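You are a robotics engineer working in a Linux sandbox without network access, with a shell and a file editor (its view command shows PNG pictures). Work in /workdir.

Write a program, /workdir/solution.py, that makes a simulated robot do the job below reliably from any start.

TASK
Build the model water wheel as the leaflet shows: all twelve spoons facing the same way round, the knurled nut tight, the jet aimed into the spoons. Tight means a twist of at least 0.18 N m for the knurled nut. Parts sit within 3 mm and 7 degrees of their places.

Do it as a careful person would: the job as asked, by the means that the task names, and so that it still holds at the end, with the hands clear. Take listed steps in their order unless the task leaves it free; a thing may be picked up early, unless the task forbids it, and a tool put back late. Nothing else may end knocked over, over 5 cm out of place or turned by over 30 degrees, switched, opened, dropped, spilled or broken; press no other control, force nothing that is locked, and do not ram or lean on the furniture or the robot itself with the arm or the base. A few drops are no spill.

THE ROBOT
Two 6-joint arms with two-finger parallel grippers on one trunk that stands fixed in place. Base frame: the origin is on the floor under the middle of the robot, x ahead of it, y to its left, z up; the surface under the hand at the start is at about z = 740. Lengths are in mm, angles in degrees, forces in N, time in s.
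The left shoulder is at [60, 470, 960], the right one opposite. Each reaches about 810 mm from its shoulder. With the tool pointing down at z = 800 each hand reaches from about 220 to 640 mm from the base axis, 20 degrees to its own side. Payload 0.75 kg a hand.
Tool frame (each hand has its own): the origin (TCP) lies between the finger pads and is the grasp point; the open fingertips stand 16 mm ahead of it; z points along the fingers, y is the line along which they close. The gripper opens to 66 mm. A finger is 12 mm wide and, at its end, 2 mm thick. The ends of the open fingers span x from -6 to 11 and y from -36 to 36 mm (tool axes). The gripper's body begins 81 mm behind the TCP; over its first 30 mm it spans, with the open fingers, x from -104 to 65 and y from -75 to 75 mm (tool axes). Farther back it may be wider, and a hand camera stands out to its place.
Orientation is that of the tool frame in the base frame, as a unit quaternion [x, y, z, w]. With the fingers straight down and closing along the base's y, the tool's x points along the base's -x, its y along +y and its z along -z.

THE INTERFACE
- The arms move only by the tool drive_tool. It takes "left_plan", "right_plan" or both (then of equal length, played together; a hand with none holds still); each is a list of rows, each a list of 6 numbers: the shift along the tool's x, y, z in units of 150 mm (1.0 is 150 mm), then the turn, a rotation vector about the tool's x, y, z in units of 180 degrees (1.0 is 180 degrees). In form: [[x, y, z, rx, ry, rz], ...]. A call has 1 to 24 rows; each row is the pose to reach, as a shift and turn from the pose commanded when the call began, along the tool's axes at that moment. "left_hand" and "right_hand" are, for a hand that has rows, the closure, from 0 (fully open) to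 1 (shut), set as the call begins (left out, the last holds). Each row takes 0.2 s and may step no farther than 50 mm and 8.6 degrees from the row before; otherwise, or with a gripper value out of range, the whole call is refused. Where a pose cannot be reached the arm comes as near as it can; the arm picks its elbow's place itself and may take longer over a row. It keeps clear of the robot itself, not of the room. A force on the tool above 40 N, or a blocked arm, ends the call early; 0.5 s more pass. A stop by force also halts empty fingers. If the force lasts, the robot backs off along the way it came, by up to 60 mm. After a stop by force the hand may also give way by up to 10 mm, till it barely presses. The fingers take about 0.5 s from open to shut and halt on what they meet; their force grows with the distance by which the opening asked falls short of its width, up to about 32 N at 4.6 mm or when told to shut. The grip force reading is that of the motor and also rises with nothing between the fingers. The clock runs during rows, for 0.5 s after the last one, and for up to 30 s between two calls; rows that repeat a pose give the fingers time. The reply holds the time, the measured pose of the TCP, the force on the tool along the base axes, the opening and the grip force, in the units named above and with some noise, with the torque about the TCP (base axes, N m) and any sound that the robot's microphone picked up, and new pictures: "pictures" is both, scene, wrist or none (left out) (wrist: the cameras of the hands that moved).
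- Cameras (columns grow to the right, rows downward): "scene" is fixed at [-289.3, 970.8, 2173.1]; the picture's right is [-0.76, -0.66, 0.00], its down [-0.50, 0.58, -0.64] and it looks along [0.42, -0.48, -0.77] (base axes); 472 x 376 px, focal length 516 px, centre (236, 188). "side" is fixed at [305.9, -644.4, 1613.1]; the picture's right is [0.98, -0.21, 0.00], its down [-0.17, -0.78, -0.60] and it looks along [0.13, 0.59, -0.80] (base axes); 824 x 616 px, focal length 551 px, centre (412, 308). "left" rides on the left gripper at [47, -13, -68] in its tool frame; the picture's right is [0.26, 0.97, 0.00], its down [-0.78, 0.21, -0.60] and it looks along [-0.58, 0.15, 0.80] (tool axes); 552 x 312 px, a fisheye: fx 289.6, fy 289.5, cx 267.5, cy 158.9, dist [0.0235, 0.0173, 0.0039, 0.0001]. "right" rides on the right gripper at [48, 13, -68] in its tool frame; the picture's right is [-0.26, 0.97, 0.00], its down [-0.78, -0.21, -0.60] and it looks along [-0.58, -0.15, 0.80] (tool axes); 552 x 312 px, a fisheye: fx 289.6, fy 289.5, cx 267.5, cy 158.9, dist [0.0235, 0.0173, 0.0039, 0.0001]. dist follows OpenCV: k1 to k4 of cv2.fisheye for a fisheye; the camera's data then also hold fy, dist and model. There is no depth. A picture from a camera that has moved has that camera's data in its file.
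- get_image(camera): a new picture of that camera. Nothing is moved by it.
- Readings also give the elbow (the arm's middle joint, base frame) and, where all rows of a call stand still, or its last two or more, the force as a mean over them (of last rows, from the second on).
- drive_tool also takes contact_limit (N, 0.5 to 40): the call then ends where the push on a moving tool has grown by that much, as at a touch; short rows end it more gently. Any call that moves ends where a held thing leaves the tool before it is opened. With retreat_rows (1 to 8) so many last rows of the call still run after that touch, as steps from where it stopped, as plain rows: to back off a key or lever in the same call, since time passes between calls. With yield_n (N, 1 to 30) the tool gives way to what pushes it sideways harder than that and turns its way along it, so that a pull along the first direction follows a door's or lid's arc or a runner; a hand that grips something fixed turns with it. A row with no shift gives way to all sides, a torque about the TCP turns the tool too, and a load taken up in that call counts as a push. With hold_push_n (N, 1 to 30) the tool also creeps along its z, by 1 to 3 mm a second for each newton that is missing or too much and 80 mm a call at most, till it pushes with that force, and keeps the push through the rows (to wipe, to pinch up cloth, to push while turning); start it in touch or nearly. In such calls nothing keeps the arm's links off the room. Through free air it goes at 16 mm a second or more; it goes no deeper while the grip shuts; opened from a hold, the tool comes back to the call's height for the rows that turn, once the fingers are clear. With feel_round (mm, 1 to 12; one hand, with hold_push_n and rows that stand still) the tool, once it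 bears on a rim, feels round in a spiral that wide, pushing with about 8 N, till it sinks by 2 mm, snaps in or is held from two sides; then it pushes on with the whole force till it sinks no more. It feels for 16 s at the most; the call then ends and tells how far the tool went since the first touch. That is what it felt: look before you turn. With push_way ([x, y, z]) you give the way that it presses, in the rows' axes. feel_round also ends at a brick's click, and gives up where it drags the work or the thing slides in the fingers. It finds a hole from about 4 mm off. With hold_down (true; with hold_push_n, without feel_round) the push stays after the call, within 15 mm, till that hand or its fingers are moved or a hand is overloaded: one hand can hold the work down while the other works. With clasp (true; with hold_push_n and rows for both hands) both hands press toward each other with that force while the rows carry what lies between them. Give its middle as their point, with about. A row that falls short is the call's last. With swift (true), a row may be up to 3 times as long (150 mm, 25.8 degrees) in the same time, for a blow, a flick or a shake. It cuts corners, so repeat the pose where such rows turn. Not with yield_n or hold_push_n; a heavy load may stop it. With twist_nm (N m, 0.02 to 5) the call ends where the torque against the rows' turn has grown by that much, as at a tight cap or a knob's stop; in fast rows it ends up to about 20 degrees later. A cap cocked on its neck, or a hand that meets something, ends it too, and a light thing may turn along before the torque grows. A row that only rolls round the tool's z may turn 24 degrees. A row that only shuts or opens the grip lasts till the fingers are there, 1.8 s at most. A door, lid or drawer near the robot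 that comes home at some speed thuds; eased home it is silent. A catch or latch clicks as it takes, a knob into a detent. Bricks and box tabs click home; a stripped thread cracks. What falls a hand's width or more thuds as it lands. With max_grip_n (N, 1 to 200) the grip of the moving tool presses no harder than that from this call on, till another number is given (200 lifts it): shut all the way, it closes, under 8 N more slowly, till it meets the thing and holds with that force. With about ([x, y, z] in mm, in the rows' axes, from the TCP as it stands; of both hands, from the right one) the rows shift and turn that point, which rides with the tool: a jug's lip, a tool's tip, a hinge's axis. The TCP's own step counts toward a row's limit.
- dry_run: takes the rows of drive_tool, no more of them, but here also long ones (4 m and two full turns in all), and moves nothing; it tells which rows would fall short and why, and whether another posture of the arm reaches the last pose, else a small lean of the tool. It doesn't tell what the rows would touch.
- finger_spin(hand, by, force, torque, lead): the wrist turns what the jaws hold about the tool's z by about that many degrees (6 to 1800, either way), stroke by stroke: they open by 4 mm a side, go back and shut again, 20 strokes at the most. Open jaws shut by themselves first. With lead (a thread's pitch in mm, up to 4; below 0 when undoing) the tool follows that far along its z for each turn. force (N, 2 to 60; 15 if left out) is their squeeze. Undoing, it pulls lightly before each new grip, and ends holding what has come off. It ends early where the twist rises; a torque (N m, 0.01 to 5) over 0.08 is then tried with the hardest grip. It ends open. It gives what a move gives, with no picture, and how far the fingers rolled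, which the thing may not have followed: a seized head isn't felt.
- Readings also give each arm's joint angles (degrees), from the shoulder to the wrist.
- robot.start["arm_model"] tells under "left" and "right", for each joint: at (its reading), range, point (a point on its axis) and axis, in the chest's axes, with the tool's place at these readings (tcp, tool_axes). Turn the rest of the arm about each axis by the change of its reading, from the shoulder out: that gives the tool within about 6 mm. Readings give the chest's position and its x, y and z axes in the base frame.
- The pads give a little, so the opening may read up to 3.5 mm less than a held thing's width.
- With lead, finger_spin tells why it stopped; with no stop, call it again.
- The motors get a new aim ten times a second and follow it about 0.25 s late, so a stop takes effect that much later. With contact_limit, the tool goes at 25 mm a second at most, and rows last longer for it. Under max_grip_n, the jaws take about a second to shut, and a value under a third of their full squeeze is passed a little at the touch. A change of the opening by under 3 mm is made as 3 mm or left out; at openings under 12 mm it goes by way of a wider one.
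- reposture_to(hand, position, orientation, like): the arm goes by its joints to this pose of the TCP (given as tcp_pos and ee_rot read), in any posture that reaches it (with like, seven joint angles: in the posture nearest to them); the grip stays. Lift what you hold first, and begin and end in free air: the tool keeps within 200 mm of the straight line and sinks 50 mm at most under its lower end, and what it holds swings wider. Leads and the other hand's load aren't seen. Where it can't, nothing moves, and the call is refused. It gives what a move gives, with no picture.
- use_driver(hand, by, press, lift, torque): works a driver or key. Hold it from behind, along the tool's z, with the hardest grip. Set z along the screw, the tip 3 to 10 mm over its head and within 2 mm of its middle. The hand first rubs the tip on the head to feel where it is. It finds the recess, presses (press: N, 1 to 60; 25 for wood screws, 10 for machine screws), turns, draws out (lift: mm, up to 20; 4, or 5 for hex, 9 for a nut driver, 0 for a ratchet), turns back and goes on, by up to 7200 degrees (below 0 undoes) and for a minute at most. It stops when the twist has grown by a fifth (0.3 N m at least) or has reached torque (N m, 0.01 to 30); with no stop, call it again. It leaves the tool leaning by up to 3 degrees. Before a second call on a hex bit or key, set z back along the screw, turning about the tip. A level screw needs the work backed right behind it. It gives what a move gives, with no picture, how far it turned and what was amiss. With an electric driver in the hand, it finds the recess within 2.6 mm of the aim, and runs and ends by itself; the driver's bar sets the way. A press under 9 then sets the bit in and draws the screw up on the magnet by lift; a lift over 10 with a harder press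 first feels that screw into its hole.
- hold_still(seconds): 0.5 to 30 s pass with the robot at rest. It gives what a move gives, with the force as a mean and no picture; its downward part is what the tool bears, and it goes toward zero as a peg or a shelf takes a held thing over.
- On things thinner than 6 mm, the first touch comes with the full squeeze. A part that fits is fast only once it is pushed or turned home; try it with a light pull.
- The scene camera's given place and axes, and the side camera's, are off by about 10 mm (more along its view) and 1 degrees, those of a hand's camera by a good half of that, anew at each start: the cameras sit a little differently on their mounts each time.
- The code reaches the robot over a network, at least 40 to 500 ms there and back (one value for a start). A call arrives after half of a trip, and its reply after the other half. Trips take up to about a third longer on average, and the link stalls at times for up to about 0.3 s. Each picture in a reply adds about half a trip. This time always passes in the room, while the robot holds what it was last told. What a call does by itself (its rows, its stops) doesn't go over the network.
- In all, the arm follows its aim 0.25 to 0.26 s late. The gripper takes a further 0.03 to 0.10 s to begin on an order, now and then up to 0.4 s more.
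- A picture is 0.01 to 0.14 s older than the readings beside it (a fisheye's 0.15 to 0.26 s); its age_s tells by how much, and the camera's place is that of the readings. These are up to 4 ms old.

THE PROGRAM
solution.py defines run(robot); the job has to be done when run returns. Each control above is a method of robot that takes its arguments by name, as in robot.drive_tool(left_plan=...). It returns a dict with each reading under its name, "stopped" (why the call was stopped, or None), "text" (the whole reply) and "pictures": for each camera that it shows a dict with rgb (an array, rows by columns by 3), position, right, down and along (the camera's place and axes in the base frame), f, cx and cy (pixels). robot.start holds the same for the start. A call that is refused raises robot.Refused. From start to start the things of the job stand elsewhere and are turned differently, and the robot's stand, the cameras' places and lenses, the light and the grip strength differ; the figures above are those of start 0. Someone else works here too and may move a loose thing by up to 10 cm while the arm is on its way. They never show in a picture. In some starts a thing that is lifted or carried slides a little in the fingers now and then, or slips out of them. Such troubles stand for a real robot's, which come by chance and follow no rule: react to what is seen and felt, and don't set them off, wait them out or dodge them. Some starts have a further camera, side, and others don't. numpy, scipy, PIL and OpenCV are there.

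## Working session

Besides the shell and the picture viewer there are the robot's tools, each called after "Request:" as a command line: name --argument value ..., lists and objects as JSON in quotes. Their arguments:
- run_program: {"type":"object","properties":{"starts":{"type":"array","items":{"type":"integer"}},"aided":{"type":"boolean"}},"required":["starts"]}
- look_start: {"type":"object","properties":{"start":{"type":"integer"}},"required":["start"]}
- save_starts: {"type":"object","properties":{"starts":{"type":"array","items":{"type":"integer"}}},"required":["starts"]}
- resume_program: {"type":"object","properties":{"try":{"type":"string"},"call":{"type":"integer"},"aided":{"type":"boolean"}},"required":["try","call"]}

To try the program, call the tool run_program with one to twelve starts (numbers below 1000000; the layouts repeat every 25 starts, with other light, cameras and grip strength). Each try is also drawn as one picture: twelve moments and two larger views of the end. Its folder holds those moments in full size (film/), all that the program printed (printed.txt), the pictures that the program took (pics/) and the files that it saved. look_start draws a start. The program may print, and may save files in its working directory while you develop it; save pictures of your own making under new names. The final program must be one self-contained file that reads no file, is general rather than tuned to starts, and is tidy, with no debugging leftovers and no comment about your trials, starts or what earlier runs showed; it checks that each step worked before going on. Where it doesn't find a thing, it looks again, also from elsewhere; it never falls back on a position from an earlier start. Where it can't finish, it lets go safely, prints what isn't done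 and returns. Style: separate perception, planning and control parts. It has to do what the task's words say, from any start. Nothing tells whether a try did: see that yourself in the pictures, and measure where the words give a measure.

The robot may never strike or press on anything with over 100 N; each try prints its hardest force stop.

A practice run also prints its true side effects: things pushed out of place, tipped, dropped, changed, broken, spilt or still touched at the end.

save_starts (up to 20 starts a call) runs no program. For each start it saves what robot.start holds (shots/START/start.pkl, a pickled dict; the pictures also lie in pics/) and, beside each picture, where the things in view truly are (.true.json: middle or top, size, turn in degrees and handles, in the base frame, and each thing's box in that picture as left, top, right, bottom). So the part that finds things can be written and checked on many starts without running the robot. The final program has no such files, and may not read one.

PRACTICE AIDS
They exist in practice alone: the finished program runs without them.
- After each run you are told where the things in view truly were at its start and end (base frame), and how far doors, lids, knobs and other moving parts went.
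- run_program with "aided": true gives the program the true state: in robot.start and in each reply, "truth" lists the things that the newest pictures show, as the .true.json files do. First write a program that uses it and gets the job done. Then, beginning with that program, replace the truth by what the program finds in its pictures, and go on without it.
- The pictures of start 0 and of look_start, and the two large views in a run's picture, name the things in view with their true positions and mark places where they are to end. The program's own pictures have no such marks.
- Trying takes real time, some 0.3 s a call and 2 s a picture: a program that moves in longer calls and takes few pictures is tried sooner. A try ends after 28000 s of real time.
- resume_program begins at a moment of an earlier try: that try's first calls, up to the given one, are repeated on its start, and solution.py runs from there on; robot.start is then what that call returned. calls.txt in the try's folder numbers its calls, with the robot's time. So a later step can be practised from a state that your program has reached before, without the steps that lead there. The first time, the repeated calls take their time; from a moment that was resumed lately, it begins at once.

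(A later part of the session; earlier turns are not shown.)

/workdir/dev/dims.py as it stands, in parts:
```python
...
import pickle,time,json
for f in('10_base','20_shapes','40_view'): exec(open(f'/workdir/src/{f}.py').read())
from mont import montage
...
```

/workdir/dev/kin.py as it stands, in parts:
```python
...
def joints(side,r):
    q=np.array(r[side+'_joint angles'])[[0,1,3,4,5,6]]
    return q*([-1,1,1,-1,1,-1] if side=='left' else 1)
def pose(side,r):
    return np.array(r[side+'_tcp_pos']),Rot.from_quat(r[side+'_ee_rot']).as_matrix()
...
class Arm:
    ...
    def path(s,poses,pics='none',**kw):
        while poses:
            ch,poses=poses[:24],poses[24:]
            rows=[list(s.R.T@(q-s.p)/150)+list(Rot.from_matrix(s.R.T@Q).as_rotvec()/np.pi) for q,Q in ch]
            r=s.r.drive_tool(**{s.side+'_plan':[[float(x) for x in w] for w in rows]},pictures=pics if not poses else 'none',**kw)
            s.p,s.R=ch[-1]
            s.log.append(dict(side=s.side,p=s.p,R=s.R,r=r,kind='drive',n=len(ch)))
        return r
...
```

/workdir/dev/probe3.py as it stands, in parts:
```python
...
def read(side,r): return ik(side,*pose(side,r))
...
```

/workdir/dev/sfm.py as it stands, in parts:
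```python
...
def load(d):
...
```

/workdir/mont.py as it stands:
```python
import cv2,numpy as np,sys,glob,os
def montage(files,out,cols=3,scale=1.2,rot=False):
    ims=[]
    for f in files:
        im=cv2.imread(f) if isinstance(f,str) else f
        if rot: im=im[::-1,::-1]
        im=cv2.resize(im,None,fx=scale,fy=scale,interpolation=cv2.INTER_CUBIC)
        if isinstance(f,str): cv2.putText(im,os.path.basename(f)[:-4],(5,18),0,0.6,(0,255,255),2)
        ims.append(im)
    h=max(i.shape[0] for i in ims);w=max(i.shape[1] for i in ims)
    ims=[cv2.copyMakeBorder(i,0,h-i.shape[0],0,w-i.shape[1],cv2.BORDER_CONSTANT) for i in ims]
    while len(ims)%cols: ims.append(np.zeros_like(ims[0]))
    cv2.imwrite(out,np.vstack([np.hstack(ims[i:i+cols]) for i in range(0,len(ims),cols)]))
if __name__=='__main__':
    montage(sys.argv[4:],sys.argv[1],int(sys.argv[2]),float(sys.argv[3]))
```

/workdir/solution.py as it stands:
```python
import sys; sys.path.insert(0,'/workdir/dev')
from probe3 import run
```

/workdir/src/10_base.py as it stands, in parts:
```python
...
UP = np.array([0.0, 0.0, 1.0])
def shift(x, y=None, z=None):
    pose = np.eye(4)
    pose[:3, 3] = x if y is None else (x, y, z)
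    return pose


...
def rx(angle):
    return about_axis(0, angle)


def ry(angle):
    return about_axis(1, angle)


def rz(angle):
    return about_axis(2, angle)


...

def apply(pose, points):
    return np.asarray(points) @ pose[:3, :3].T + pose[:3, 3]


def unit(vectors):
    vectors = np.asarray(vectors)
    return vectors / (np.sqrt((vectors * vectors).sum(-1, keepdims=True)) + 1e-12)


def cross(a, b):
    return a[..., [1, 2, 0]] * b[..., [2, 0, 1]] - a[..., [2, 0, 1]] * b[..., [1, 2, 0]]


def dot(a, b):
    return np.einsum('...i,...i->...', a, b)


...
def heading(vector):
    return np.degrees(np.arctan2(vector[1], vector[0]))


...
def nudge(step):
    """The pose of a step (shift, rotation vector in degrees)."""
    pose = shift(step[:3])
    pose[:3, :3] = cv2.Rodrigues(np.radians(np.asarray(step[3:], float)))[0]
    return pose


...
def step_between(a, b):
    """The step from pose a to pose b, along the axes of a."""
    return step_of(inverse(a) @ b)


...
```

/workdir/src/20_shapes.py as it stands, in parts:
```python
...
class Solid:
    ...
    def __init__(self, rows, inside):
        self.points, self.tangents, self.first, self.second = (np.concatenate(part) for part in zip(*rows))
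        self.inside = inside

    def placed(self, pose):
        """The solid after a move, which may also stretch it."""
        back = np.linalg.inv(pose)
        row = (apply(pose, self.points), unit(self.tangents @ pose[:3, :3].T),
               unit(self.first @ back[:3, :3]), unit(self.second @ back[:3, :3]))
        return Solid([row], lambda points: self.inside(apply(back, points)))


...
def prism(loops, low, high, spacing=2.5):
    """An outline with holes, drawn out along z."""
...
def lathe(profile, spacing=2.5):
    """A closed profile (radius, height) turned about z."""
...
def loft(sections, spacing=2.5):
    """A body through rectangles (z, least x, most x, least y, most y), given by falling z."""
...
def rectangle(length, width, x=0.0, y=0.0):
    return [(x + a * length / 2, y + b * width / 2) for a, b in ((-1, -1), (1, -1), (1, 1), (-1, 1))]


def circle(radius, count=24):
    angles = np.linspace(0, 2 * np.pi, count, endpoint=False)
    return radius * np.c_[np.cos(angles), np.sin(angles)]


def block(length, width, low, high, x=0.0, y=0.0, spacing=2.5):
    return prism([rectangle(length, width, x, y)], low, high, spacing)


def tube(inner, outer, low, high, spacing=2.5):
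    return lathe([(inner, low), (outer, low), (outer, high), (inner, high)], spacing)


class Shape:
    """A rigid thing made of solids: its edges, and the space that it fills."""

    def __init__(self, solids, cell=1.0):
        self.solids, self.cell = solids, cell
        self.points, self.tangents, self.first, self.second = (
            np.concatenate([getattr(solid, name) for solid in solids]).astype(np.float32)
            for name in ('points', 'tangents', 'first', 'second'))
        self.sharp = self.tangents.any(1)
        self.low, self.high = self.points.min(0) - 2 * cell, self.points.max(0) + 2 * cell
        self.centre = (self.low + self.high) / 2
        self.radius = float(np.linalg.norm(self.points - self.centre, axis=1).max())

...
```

View /workdir/v/a.png

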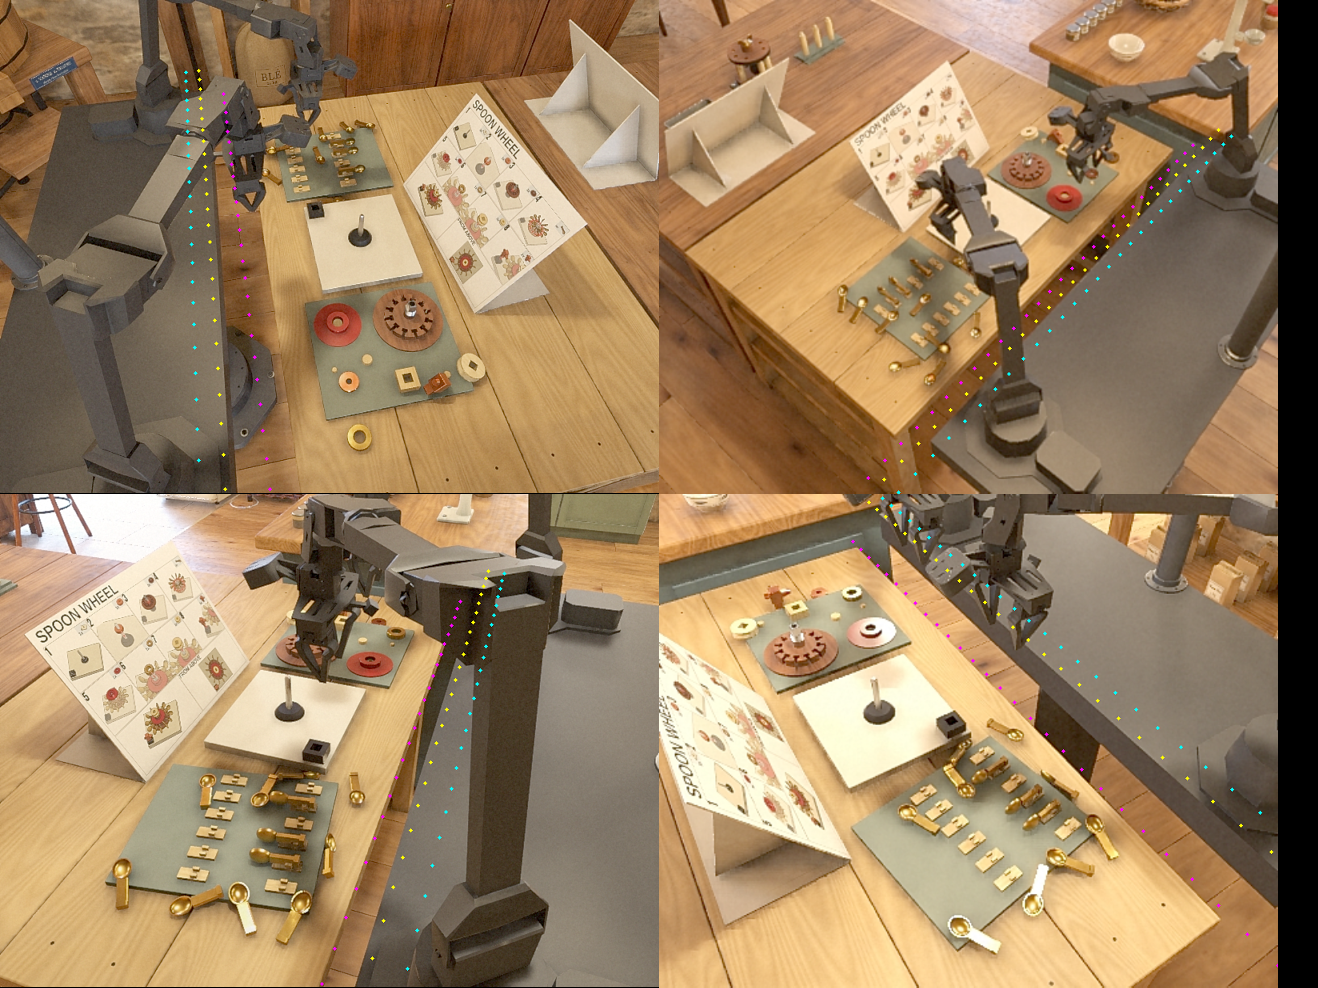

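```bash
cd /workdir
python3 - <<'E'
import re
s=open('src/20_shapes.py').read()
s=s.replace('''    def __init__(self, solids, cell=1.0):
        self.solids, self.cell = solids, cell''','''    def __init__(self, name, solids, cell=1.0):
        self.name, self.solids, self.cell = name, solids, cell''')
open('src/20_shapes.py','w').write(s)
d=open('dev/dims.py').read()
E
mkdir -p old; cp -r src old/src1; sed -i 's#/workdir/src/#/workdir/old/src1/#' dev/dims.py dev/an8.py; sed -i 's/def __init__(self, name, solids, cell=1.0):/def __init__(self, solids, cell=1.0):/; s/self.name, self.solids, self.cell = name, solids, cell/self.solids, self.cell = solids, cell/' old/src1/20_shapes.py
cat > src/30_kit.py <<'E'
# ----------------------------------------------------------------------------------------------------------------
# The kit
# ----------------------------------------------------------------------------------------------------------------

TABLE = 740.0
MAT = 10.0
SLOTS = 12
BOSS_TOP, AXLE_TOP, SOCKET_TOP = 33.0, 106.0, 39.0
SOCKET = (-93.3, 104.4)
FLANGE_TOP, DRUM_TOP, THREAD_TOP, HUB_TOP = 5.8, 21.85, 52.0, 69.0
COVER_TOP, WASHER_HEIGHT, NUT_HEIGHT, PULLEY_HEIGHT, PEG_LENGTH = 16.0, 8.0, 12.0, 18.0, 16.0
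ROOT_RADIUS, STEM_HEIGHT, STEM_WIDTH = 35.25, 13.8, 6.1


def rack_shape():
    solids = [block(299, 259, 0, MAT, spacing=5)]
    for x, y in itertools.product((-103.4, 26.6), range(-100, 101, 40)):
        solids.append(block(43.2, 18.2, MAT, MAT + 5.7, x, y, 3))
        solids += [block(9.8, 4.4, MAT + 5.7, MAT + 12.5, x - 3.5, y + side, 3) for side in (-5.87, 5.87)]
    return Shape('rack', solids, 1.5)


def tray_shape():
    holder = prism([rectangle(40.2, 40.2, 22.3, -88.1), rectangle(18.6, 18.6, 22.3, -88.1)], MAT, MAT + 20)
    pegs = [tube(0, radius, MAT, MAT + height).placed(shift(x, y, 0))
            for x, y, radius, height in ((-45, -29.9, 10.4, 8.2), (-115.3, -37.8, 4.9, 6.5), (105.3, -92, 7, 8.1))]
    return Shape('tray', [block(299.7, 260, 0, MAT, spacing=5), holder, *pegs], 2.0)


def stand_shape():
    board = 19.3
    return Shape('stand', [
        block(240, 260, 0, board, spacing=5), lathe([(0, board), (30, board), (22, BOSS_TOP), (0, BOSS_TOP)]),
        lathe([(0, BOSS_TOP), (5.9, BOSS_TOP), (5.9, 100.6), (3.2, AXLE_TOP), (0, AXLE_TOP)]),
        prism([rectangle(39.4, 39.4, *SOCKET), rectangle(18.8, 18.8, *SOCKET)], board, SOCKET_TOP)], 2.0)


def hub_shape():
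    drum, neck, pocket, inner, outer, bore = 52.05, 3.36, 6.28, 34.9, 42.55, 6.0
    slot = [(outer, -neck), (outer, -pocket), (inner, -pocket), (inner, pocket), (outer, pocket), (outer, neck)]
    first = np.arcsin(neck / drum)
    rim = [(drum * np.cos(a), drum * np.sin(a)) for a in np.linspace(first, 2 * np.pi / SLOTS - first, 5)]
    outline = np.concatenate([np.array(slot + rim) @ rz(360 / SLOTS * k)[:2, :2].T for k in range(SLOTS)])
    return Shape('hub', [tube(bore, 76.3, 0, FLANGE_TOP, 3.5), prism([outline], FLANGE_TOP, DRUM_TOP),
                         tube(bore, 11.8, DRUM_TOP, 37.4), tube(bore, 11.8, 37.4, THREAD_TOP),
                         prism([rectangle(16.5, 16.5), circle(bore, 18)], THREAD_TOP, HUB_TOP)])


def spoon_shape():
    """Along x from the root; it stands in the wheel with z up, and its bowl opens towards -y."""
    width, length, depth, wall = 13.65, 15.8, 10.3, 1.8
    angles = np.radians(np.linspace(0, 90, 8))
    profile = np.r_[np.c_[np.sin(angles) * width, -np.cos(angles) * depth],
                    np.c_[np.sin(angles) * (width - wall), -np.cos(angles) * (depth - wall)][::-1]]
    bowl = lathe(profile, 2).placed(shift(59.5, -3.5, 0) @ np.diag([length / width, 1, 1, 1]) @ rx(90))
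    half = STEM_HEIGHT / 2
    return Shape('spoon', [block(7, 12, -half, half, 3.5, spacing=1.5),
                           block(36.4, STEM_WIDTH, -half, half, 25.2, spacing=2), bowl], 0.75)


def pulley_shape():
    half, hole = PULLEY_HEIGHT / 2, rectangle(17.3, 17.3)
    return Shape('pulley', [prism([circle(27, 60), hole], -half, 3.5 - half),
                            prism([circle(22, 48), hole], 3.5 - half, half - 3.5),
                            prism([circle(27, 60), hole], half - 3.5, half)])


def nozzle_shape():
    """A block on a square peg; the jet leaves along x."""
    return Shape('nozzle', [block(24.1, 25, 0, 28.8, spacing=2), block(18.1, 18.1, -PEG_LENGTH, 0, spacing=2),
                            lathe([(0, 0), (10, 0), (3.8, 22.3), (0, 22.3)], 2).placed(shift(12, 0, 15.6) @ ry(90)),
                            tube(0, 5.7, 0, 13.1, 2).placed(shift(-12, 0, 15.6) @ ry(-90))])


RACK, TRAY, STAND, HUB = rack_shape(), tray_shape(), stand_shape(), hub_shape()
SPOON, PULLEY, NOZZLE = spoon_shape(), pulley_shape(), nozzle_shape()
WASHER = Shape('washer', [tube(6.2, 20, -WASHER_HEIGHT / 2, WASHER_HEIGHT / 2, 2)])
NUT = Shape('nut', [tube(12, 22.4, -NUT_HEIGHT / 2, NUT_HEIGHT / 2, 2)])
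COVER = Shape('cover', [lathe([(12, 0), (52.1, 0), (52.1, 3.8), (23.8, 3.8), (23.8, COVER_TOP), (12, COVER_TOP)])])
E
cat > src/35_robot.py <<'E'
# ----------------------------------------------------------------------------------------------------------------
# The robot
# ----------------------------------------------------------------------------------------------------------------

LEFT, RIGHT = 'left', 'right'
INWARD = {LEFT: -1, RIGHT: 1}
SHOULDERS = {LEFT: np.array([60.0, 470.0, 960.0]), RIGHT: np.array([60.0, -470.0, 960.0])}
ELBOW, FOREARM, HAND = np.array([60.0, 0.0, 300.0]), 300.0, 199.8
LEAST_JOINTS = np.array([-110.0, -85.0, 28.0, -125.0, 13.0, -173.0])
MOST_JOINTS = np.array([110.0, 66.0, 165.0, 125.0, 120.0, 173.0])
JOINT_AXES = np.array([2, 1, 1, 2, 1, 2])
FULL_GAP = 66.0


def joint_frames(side, joints):
    """The frames of the six joints, each after its turn, and that of the tool."""
    frames = [shift(SHOULDERS[side]) @ rz(joints[0])]
    for link in (ry(joints[1]), shift(ELBOW) @ ry(joints[2]), shift(0, 0, FOREARM) @ rz(joints[3]), ry(joints[4]),
                 rz(joints[5]), shift(0, 0, HAND)):
        frames.append(frames[-1] @ link)
    return np.array(frames)


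def tool_pose(side, joints):
    return joint_frames(side, joints)[-1]


def solve_joints(side, poses):
    """The joint angles for poses of the tool, with the elbow up and the wrist bent down; NaN where it is too far."""
    wrist = poses[..., :3, 3] - HAND * poses[..., :3, 2] - SHOULDERS[side]
    upper, crook = np.linalg.norm(ELBOW), np.arctan2(ELBOW[0], ELBOW[2])
    cosine = (dot(wrist, wrist) - upper ** 2 - FOREARM ** 2) / (2 * upper * FOREARM)
    bend = np.arccos(np.where(abs(cosine) <= 1, cosine, np.nan))
    swing = np.arctan2(wrist[..., 1], wrist[..., 0])
    lift = (np.arctan2(np.hypot(wrist[..., 0], wrist[..., 1]), wrist[..., 2])
            - np.arctan2(FOREARM * np.sin(bend), upper + FOREARM * cosine))
    level = np.stack([np.cos(swing), np.sin(swing), 0 * swing], -1)
    along = level * np.sin(lift + bend)[..., None] + UP * np.cos(lift + bend)[..., None]
    sideways = cross(UP, level)
    turn = np.stack([cross(sideways, along), sideways, along], -2) @ poses[..., :3, :3]
    return np.degrees(np.stack([swing, lift - crook, bend + crook, np.arctan2(turn[..., 1, 2], turn[..., 0, 2]),
                                np.arccos(np.clip(turn[..., 2, 2], -1, 1)),
                                np.arctan2(turn[..., 2, 1], -turn[..., 2, 0])], -1))


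def joint_room(joints):
    """How far the joints are from the ends of the ranges that are used."""
    return np.nan_to_num(np.minimum(joints - LEAST_JOINTS, MOST_JOINTS - joints).min(-1), nan=-180.0)


def weight_torques(side, joints, load=0.0):
    """The torques (N m) that the arm's own weight and a load (kg) put on its joints."""
    frames = joint_frames(side, joints)
    axes, torques = frames[np.arange(6), :3, JOINT_AXES], np.zeros(6)
    for link, mass, centre in ((1, 0.8, ELBOW / 2), (2, 0.7, (0, 0, 170)), (4, 0.15, (0, 0, 45)),
                               (5, 0.65, (-12, 0, 100)), (5, load, (0, 0, HAND + 15))):
        levers = apply(frames[link], centre) - frames[:link + 1, :3, 3]
        torques[:link + 1] -= 9.81e-3 * mass * cross(axes[:link + 1], levers)[:, 2]
    return torques


def sag_and_friction(side, joints, load):
    """How far (degrees) the joints hang below their commands, and how far friction holds them back."""
    torques = weight_torques(side, joints, load)
    return (np.array([0, 0.22, -0.1, 0, 0, 0]) + [0, 0.175, 0.12, 0.8, 0.6, 0] * torques,
            np.array([0.16, 0.55, 0.25, 0.14, 0.26, 0.18]) + [0, 0.095, 0.05, 0, 0, 0] * abs(torques))


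def pointing(bearing, lean, roll):
    """The tool's orientation: down, leaning out along a bearing, and rolled about its own z."""
    return rz(bearing) @ ry(180 - lean) @ rz(roll)


def bearing_of(side, point):
    return heading(point - SHOULDERS[side])


FINGER_SECTIONS = np.array([(15.15, -1.43, 8.59, 0.16, 1.39), (-36, -20.1, 18.42, 5.4, 25), (-47, -25, 28.5, 6, 28),
                            (-62, -29, 29, 6, 28.5), (-81, -24, 24, 6, 28.5)])
FINGER = Shape('finger', [loft(FINGER_SECTIONS)])
FINGER_END = Shape('finger', [loft(FINGER_SECTIONS[:2], 2.0)], 0.5)
PALM = Shape('palm', [block(56, 150, -115, -81, spacing=14), block(80, 70, -200, -115, spacing=16),
                      block(45, 54, -115, -56, 43, spacing=12), block(80, 54, -135, -81, -64, spacing=14)], 3.0)
ARM_LINK = Shape('forearm', [block(70, 80, 0, FOREARM + 30, spacing=25)], 5.0)


def finger_ring(z, count=4):
    """Points round a finger at one height."""
    a, b, c, d = (np.interp(-z, -FINGER_SECTIONS[:, 0], bound) for bound in FINGER_SECTIONS.T[1:])
    along = np.linspace(a, b, count)
    return np.c_[np.r_[along, b, along[::-1], a], np.repeat([c, (c + d) / 2, d, (c + d) / 2], [count, 1, count, 1]),
                 np.full(2 * count + 2, z)]


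FINGER_POINTS = np.concatenate([finger_ring(z) for z in (15.1, 12, 9, 5, 1, -4, -9, -15, -21, -28, -36, -47, -62, -72)])


def finger_poses(gap):
    """Where the two fingers are in the tool's frame; the second is the mirror image of the first."""
    return shift(0, gap / 2, 0), np.diag([1.0, -1.0, 1.0, 1.0]) @ shift(0, gap / 2, 0)


def finger_points(gap):
    return np.concatenate([apply(pose, FINGER_POINTS) for pose in finger_poses(gap)])
E
python3 - <<'E'
s=open('/workdir/src/10_base.py').read()
s=s.replace('''def apply(pose, points):
    return np.asarray(points) @ pose[:3, :3].T + pose[:3, 3]
''','''def apply(pose, points):
    return np.asarray(points) @ pose[:3, :3].T + pose[:3, 3]


def apply_each(poses, points):
    """The same points at each of several poses."""
    poses = np.asarray(poses)
    return points @ poses[..., :3, :3].swapaxes(-1, -2) + poses[..., None, :3, 3]
''')
s+='''

def poses_between(a, b, count):
    """Poses on the straight way from a to b, without a."""
    step = step_between(a, b)
    return [a @ nudge(step * (k + 1) / count) for k in range(count)]
'''
open('/workdir/src/10_base.py','w').write(s)
E
cat > dev/lib.py <<'E'
import sys,glob,pickle,time,json,os
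sys.path[:0]=['/workdir/dev','/workdir']
for _f in sorted(glob.glob('/workdir/src/*.py')): exec(compile(open(_f).read(),_f,'exec'))
from mont import montage
np.set_printoptions(suppress=True,linewidth=200,precision=2)
E
python3 - <<'E'
import pickle
s=pickle.load(open('/workdir/shots/0/start.pkl','rb')); print(s.keys()); print({k:v for k,v in s['pictures']['left'].items() if k!='rgb'}); print([ (j['at'],j['range']) for j in s['arm_model']['right']['joints']] if 'joints' in s['arm_model']['right'] else s['arm_model']['right'])
import numpy as np
for i in range(0,30,3):
    s=pickle.load(open(f'/workdir/shots/{i}/start.pkl','rb')); print(s['left_tcp_pos'],s['right_tcp_pos'],s['chest position'],s['right_joint angles'],s['left_joint angles'])
E
```

```text
dict_keys(['stopped', 'text', 'clock', 'left_tcp_pos', 'left_ee_rot', 'left_contact_force', 'left_ft_torque', 'left_finger_gap', 'left_gripper_force', 'left_joint angles', 'left_elbow', 'right_tcp_pos', 'right_ee_rot', 'right_contact_force', 'right_ft_torque', 'right_finger_gap', 'right_gripper_force', 'right_joint angles', 'right_elbow', 'chest position', 'chest axes', 'pictures', 'arm_model'])
{'position': array([ 374.3,  205.2, 1047.8]), 'right': array([-0.2553,  0.9668,  0.0124]), 'down': array([0.7824, 0.1991, 0.5901]), 'along': array([ 0.568 ,  0.1604, -0.8072]), 'f': 289.6, 'cx': 267.5, 'cy': 158.9, 'fy': 289.5, 'dist': array([0.0235, 0.0173, 0.0039, 0.0001]), 'model': 'fisheye', 'age_s': 0.178}
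{'at': [61.01, 20.04, 0.0, 64.36, -0.06, 96.32, 60.99], 'range': [[-175.0, 175.0], [-104.0, 70.0], [0.0, 0.0], [2.0, 178.0], [-175.0, 175.0], [-105.0, 126.0], [-175.0, 175.0]], 'point': [[60.0, -470.0, -48.1], [60.0, -470.0, 0.0], [60.0, -470.0, 0.0], [136.9, -331.1, 261.4], [233.4, -157.0, 280.9], [281.7, -70.0, 290.7], [281.1, -71.2, 186.0]], 'axis': [[0.0, 0.0, 1.0], [-0.8747, 0.4847, 0.0], [0.0, 0.0, 0.0], [-0.8747, 0.4847, 0.0], [0.4824, 0.8705, 0.0976], [-0.8746, 0.4848, -0.001], [-0.0052, -0.0115, -0.9999]], 'slides': [False, False, False, False, False, False, False], 'tcp': [280.7, -72.3, 91.0], 'tool_axes': [[-1.0, 0.0006, 0.0044], [0.0006, 0.9999, -0.0115], [-0.0044, -0.0115, -0.9999]]}
[420.4, 218.5, 979.9] [280.6, -72.7, 1051.0] [0.2, -0.1, 960.0] [61.0, 20.0, 0.0, 64.4, -0.1, 96.3, 61.0] [34.9, 17.4, 0.0, 82.0, -0.1, 81.5, 34.9]
[366.9, 289.8, 990.1] [287.0, -41.4, 1071.7] [0.1, 0.1, 960.2] [62.1, 29.2, 0.0, 45.7, 0.0, 105.9, 61.9] [30.5, 1.2, 0.0, 102.1, -0.1, 77.3, 30.4]
[359.5, 297.5, 1066.4] [281.4, -70.1, 1045.6] [0.1, -0.0, 960.1] [60.9, 20.4, 0.0, 64.9, 0.2, 95.4, 60.8] [30.0, -2.2, 0.0, 91.4, 0.0, 91.5, 29.8]
[452.2, 282.8, 987.1] [279.9, -77.4, 1062.6] [0.1, -0.1, 960.2] [60.8, 19.3, 0.0, 63.3, 0.0, 98.2, 60.7] [25.5, 16.2, 0.0, 82.5, 0.0, 82.2, 25.4]
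[356.6, 219.0, 1013.2] [349.7, -53.4, 980.5] [-0.1, 0.2, 960.0] [55.2, 32.2, 0.0, 58.2, 0.0, 90.4, 55.2] [40.3, 6.6, 0.0, 90.8, -0.1, 83.3, 40.2]
[378.4, 178.0, 993.5] [342.4, -89.7, 982.2] [-0.1, 0.1, 959.8] [53.4, 24.2, 0.0, 71.0, 0.0, 85.6, 53.3] [42.5, 15.5, 0.0, 82.1, 0.0, 83.2, 42.4]
[481.7, 340.5, 988.8] [276.4, -87.5, 1068.6] [-0.0, 0.0, 960.2] [60.5, 17.0, 0.0, 65.5, 0.1, 98.2, 60.5] [17.0, 17.3, 0.0, 80.4, 0.1, 83.1, 16.9]
[322.0, 147.0, 1024.2] [267.3, -112.9, 1073.5] [-0.0, 0.1, 959.9] [59.9, 11.2, 0.0, 72.9, 0.0, 96.5, 59.8] [50.9, 11.6, 0.0, 81.8, 0.1, 87.3, 50.8]
[362.8, 330.6, 1008.6] [349.7, -55.4, 1003.4] [-0.1, 0.0, 959.9] [55.1, 32.1, 0.0, 54.1, 0.0, 94.8, 55.0] [24.6, -3.6, 0.0, 104.2, 0.1, 80.1, 24.5]
[302.5, 184.3, 1080.5] [338.3, -102.9, 1039.4] [0.2, 0.0, 960.1] [52.8, 21.2, 0.0, 64.8, 0.1, 94.8, 52.7] [49.6, 3.6, 0.0, 81.8, 0.1, 95.3, 49.5]
```

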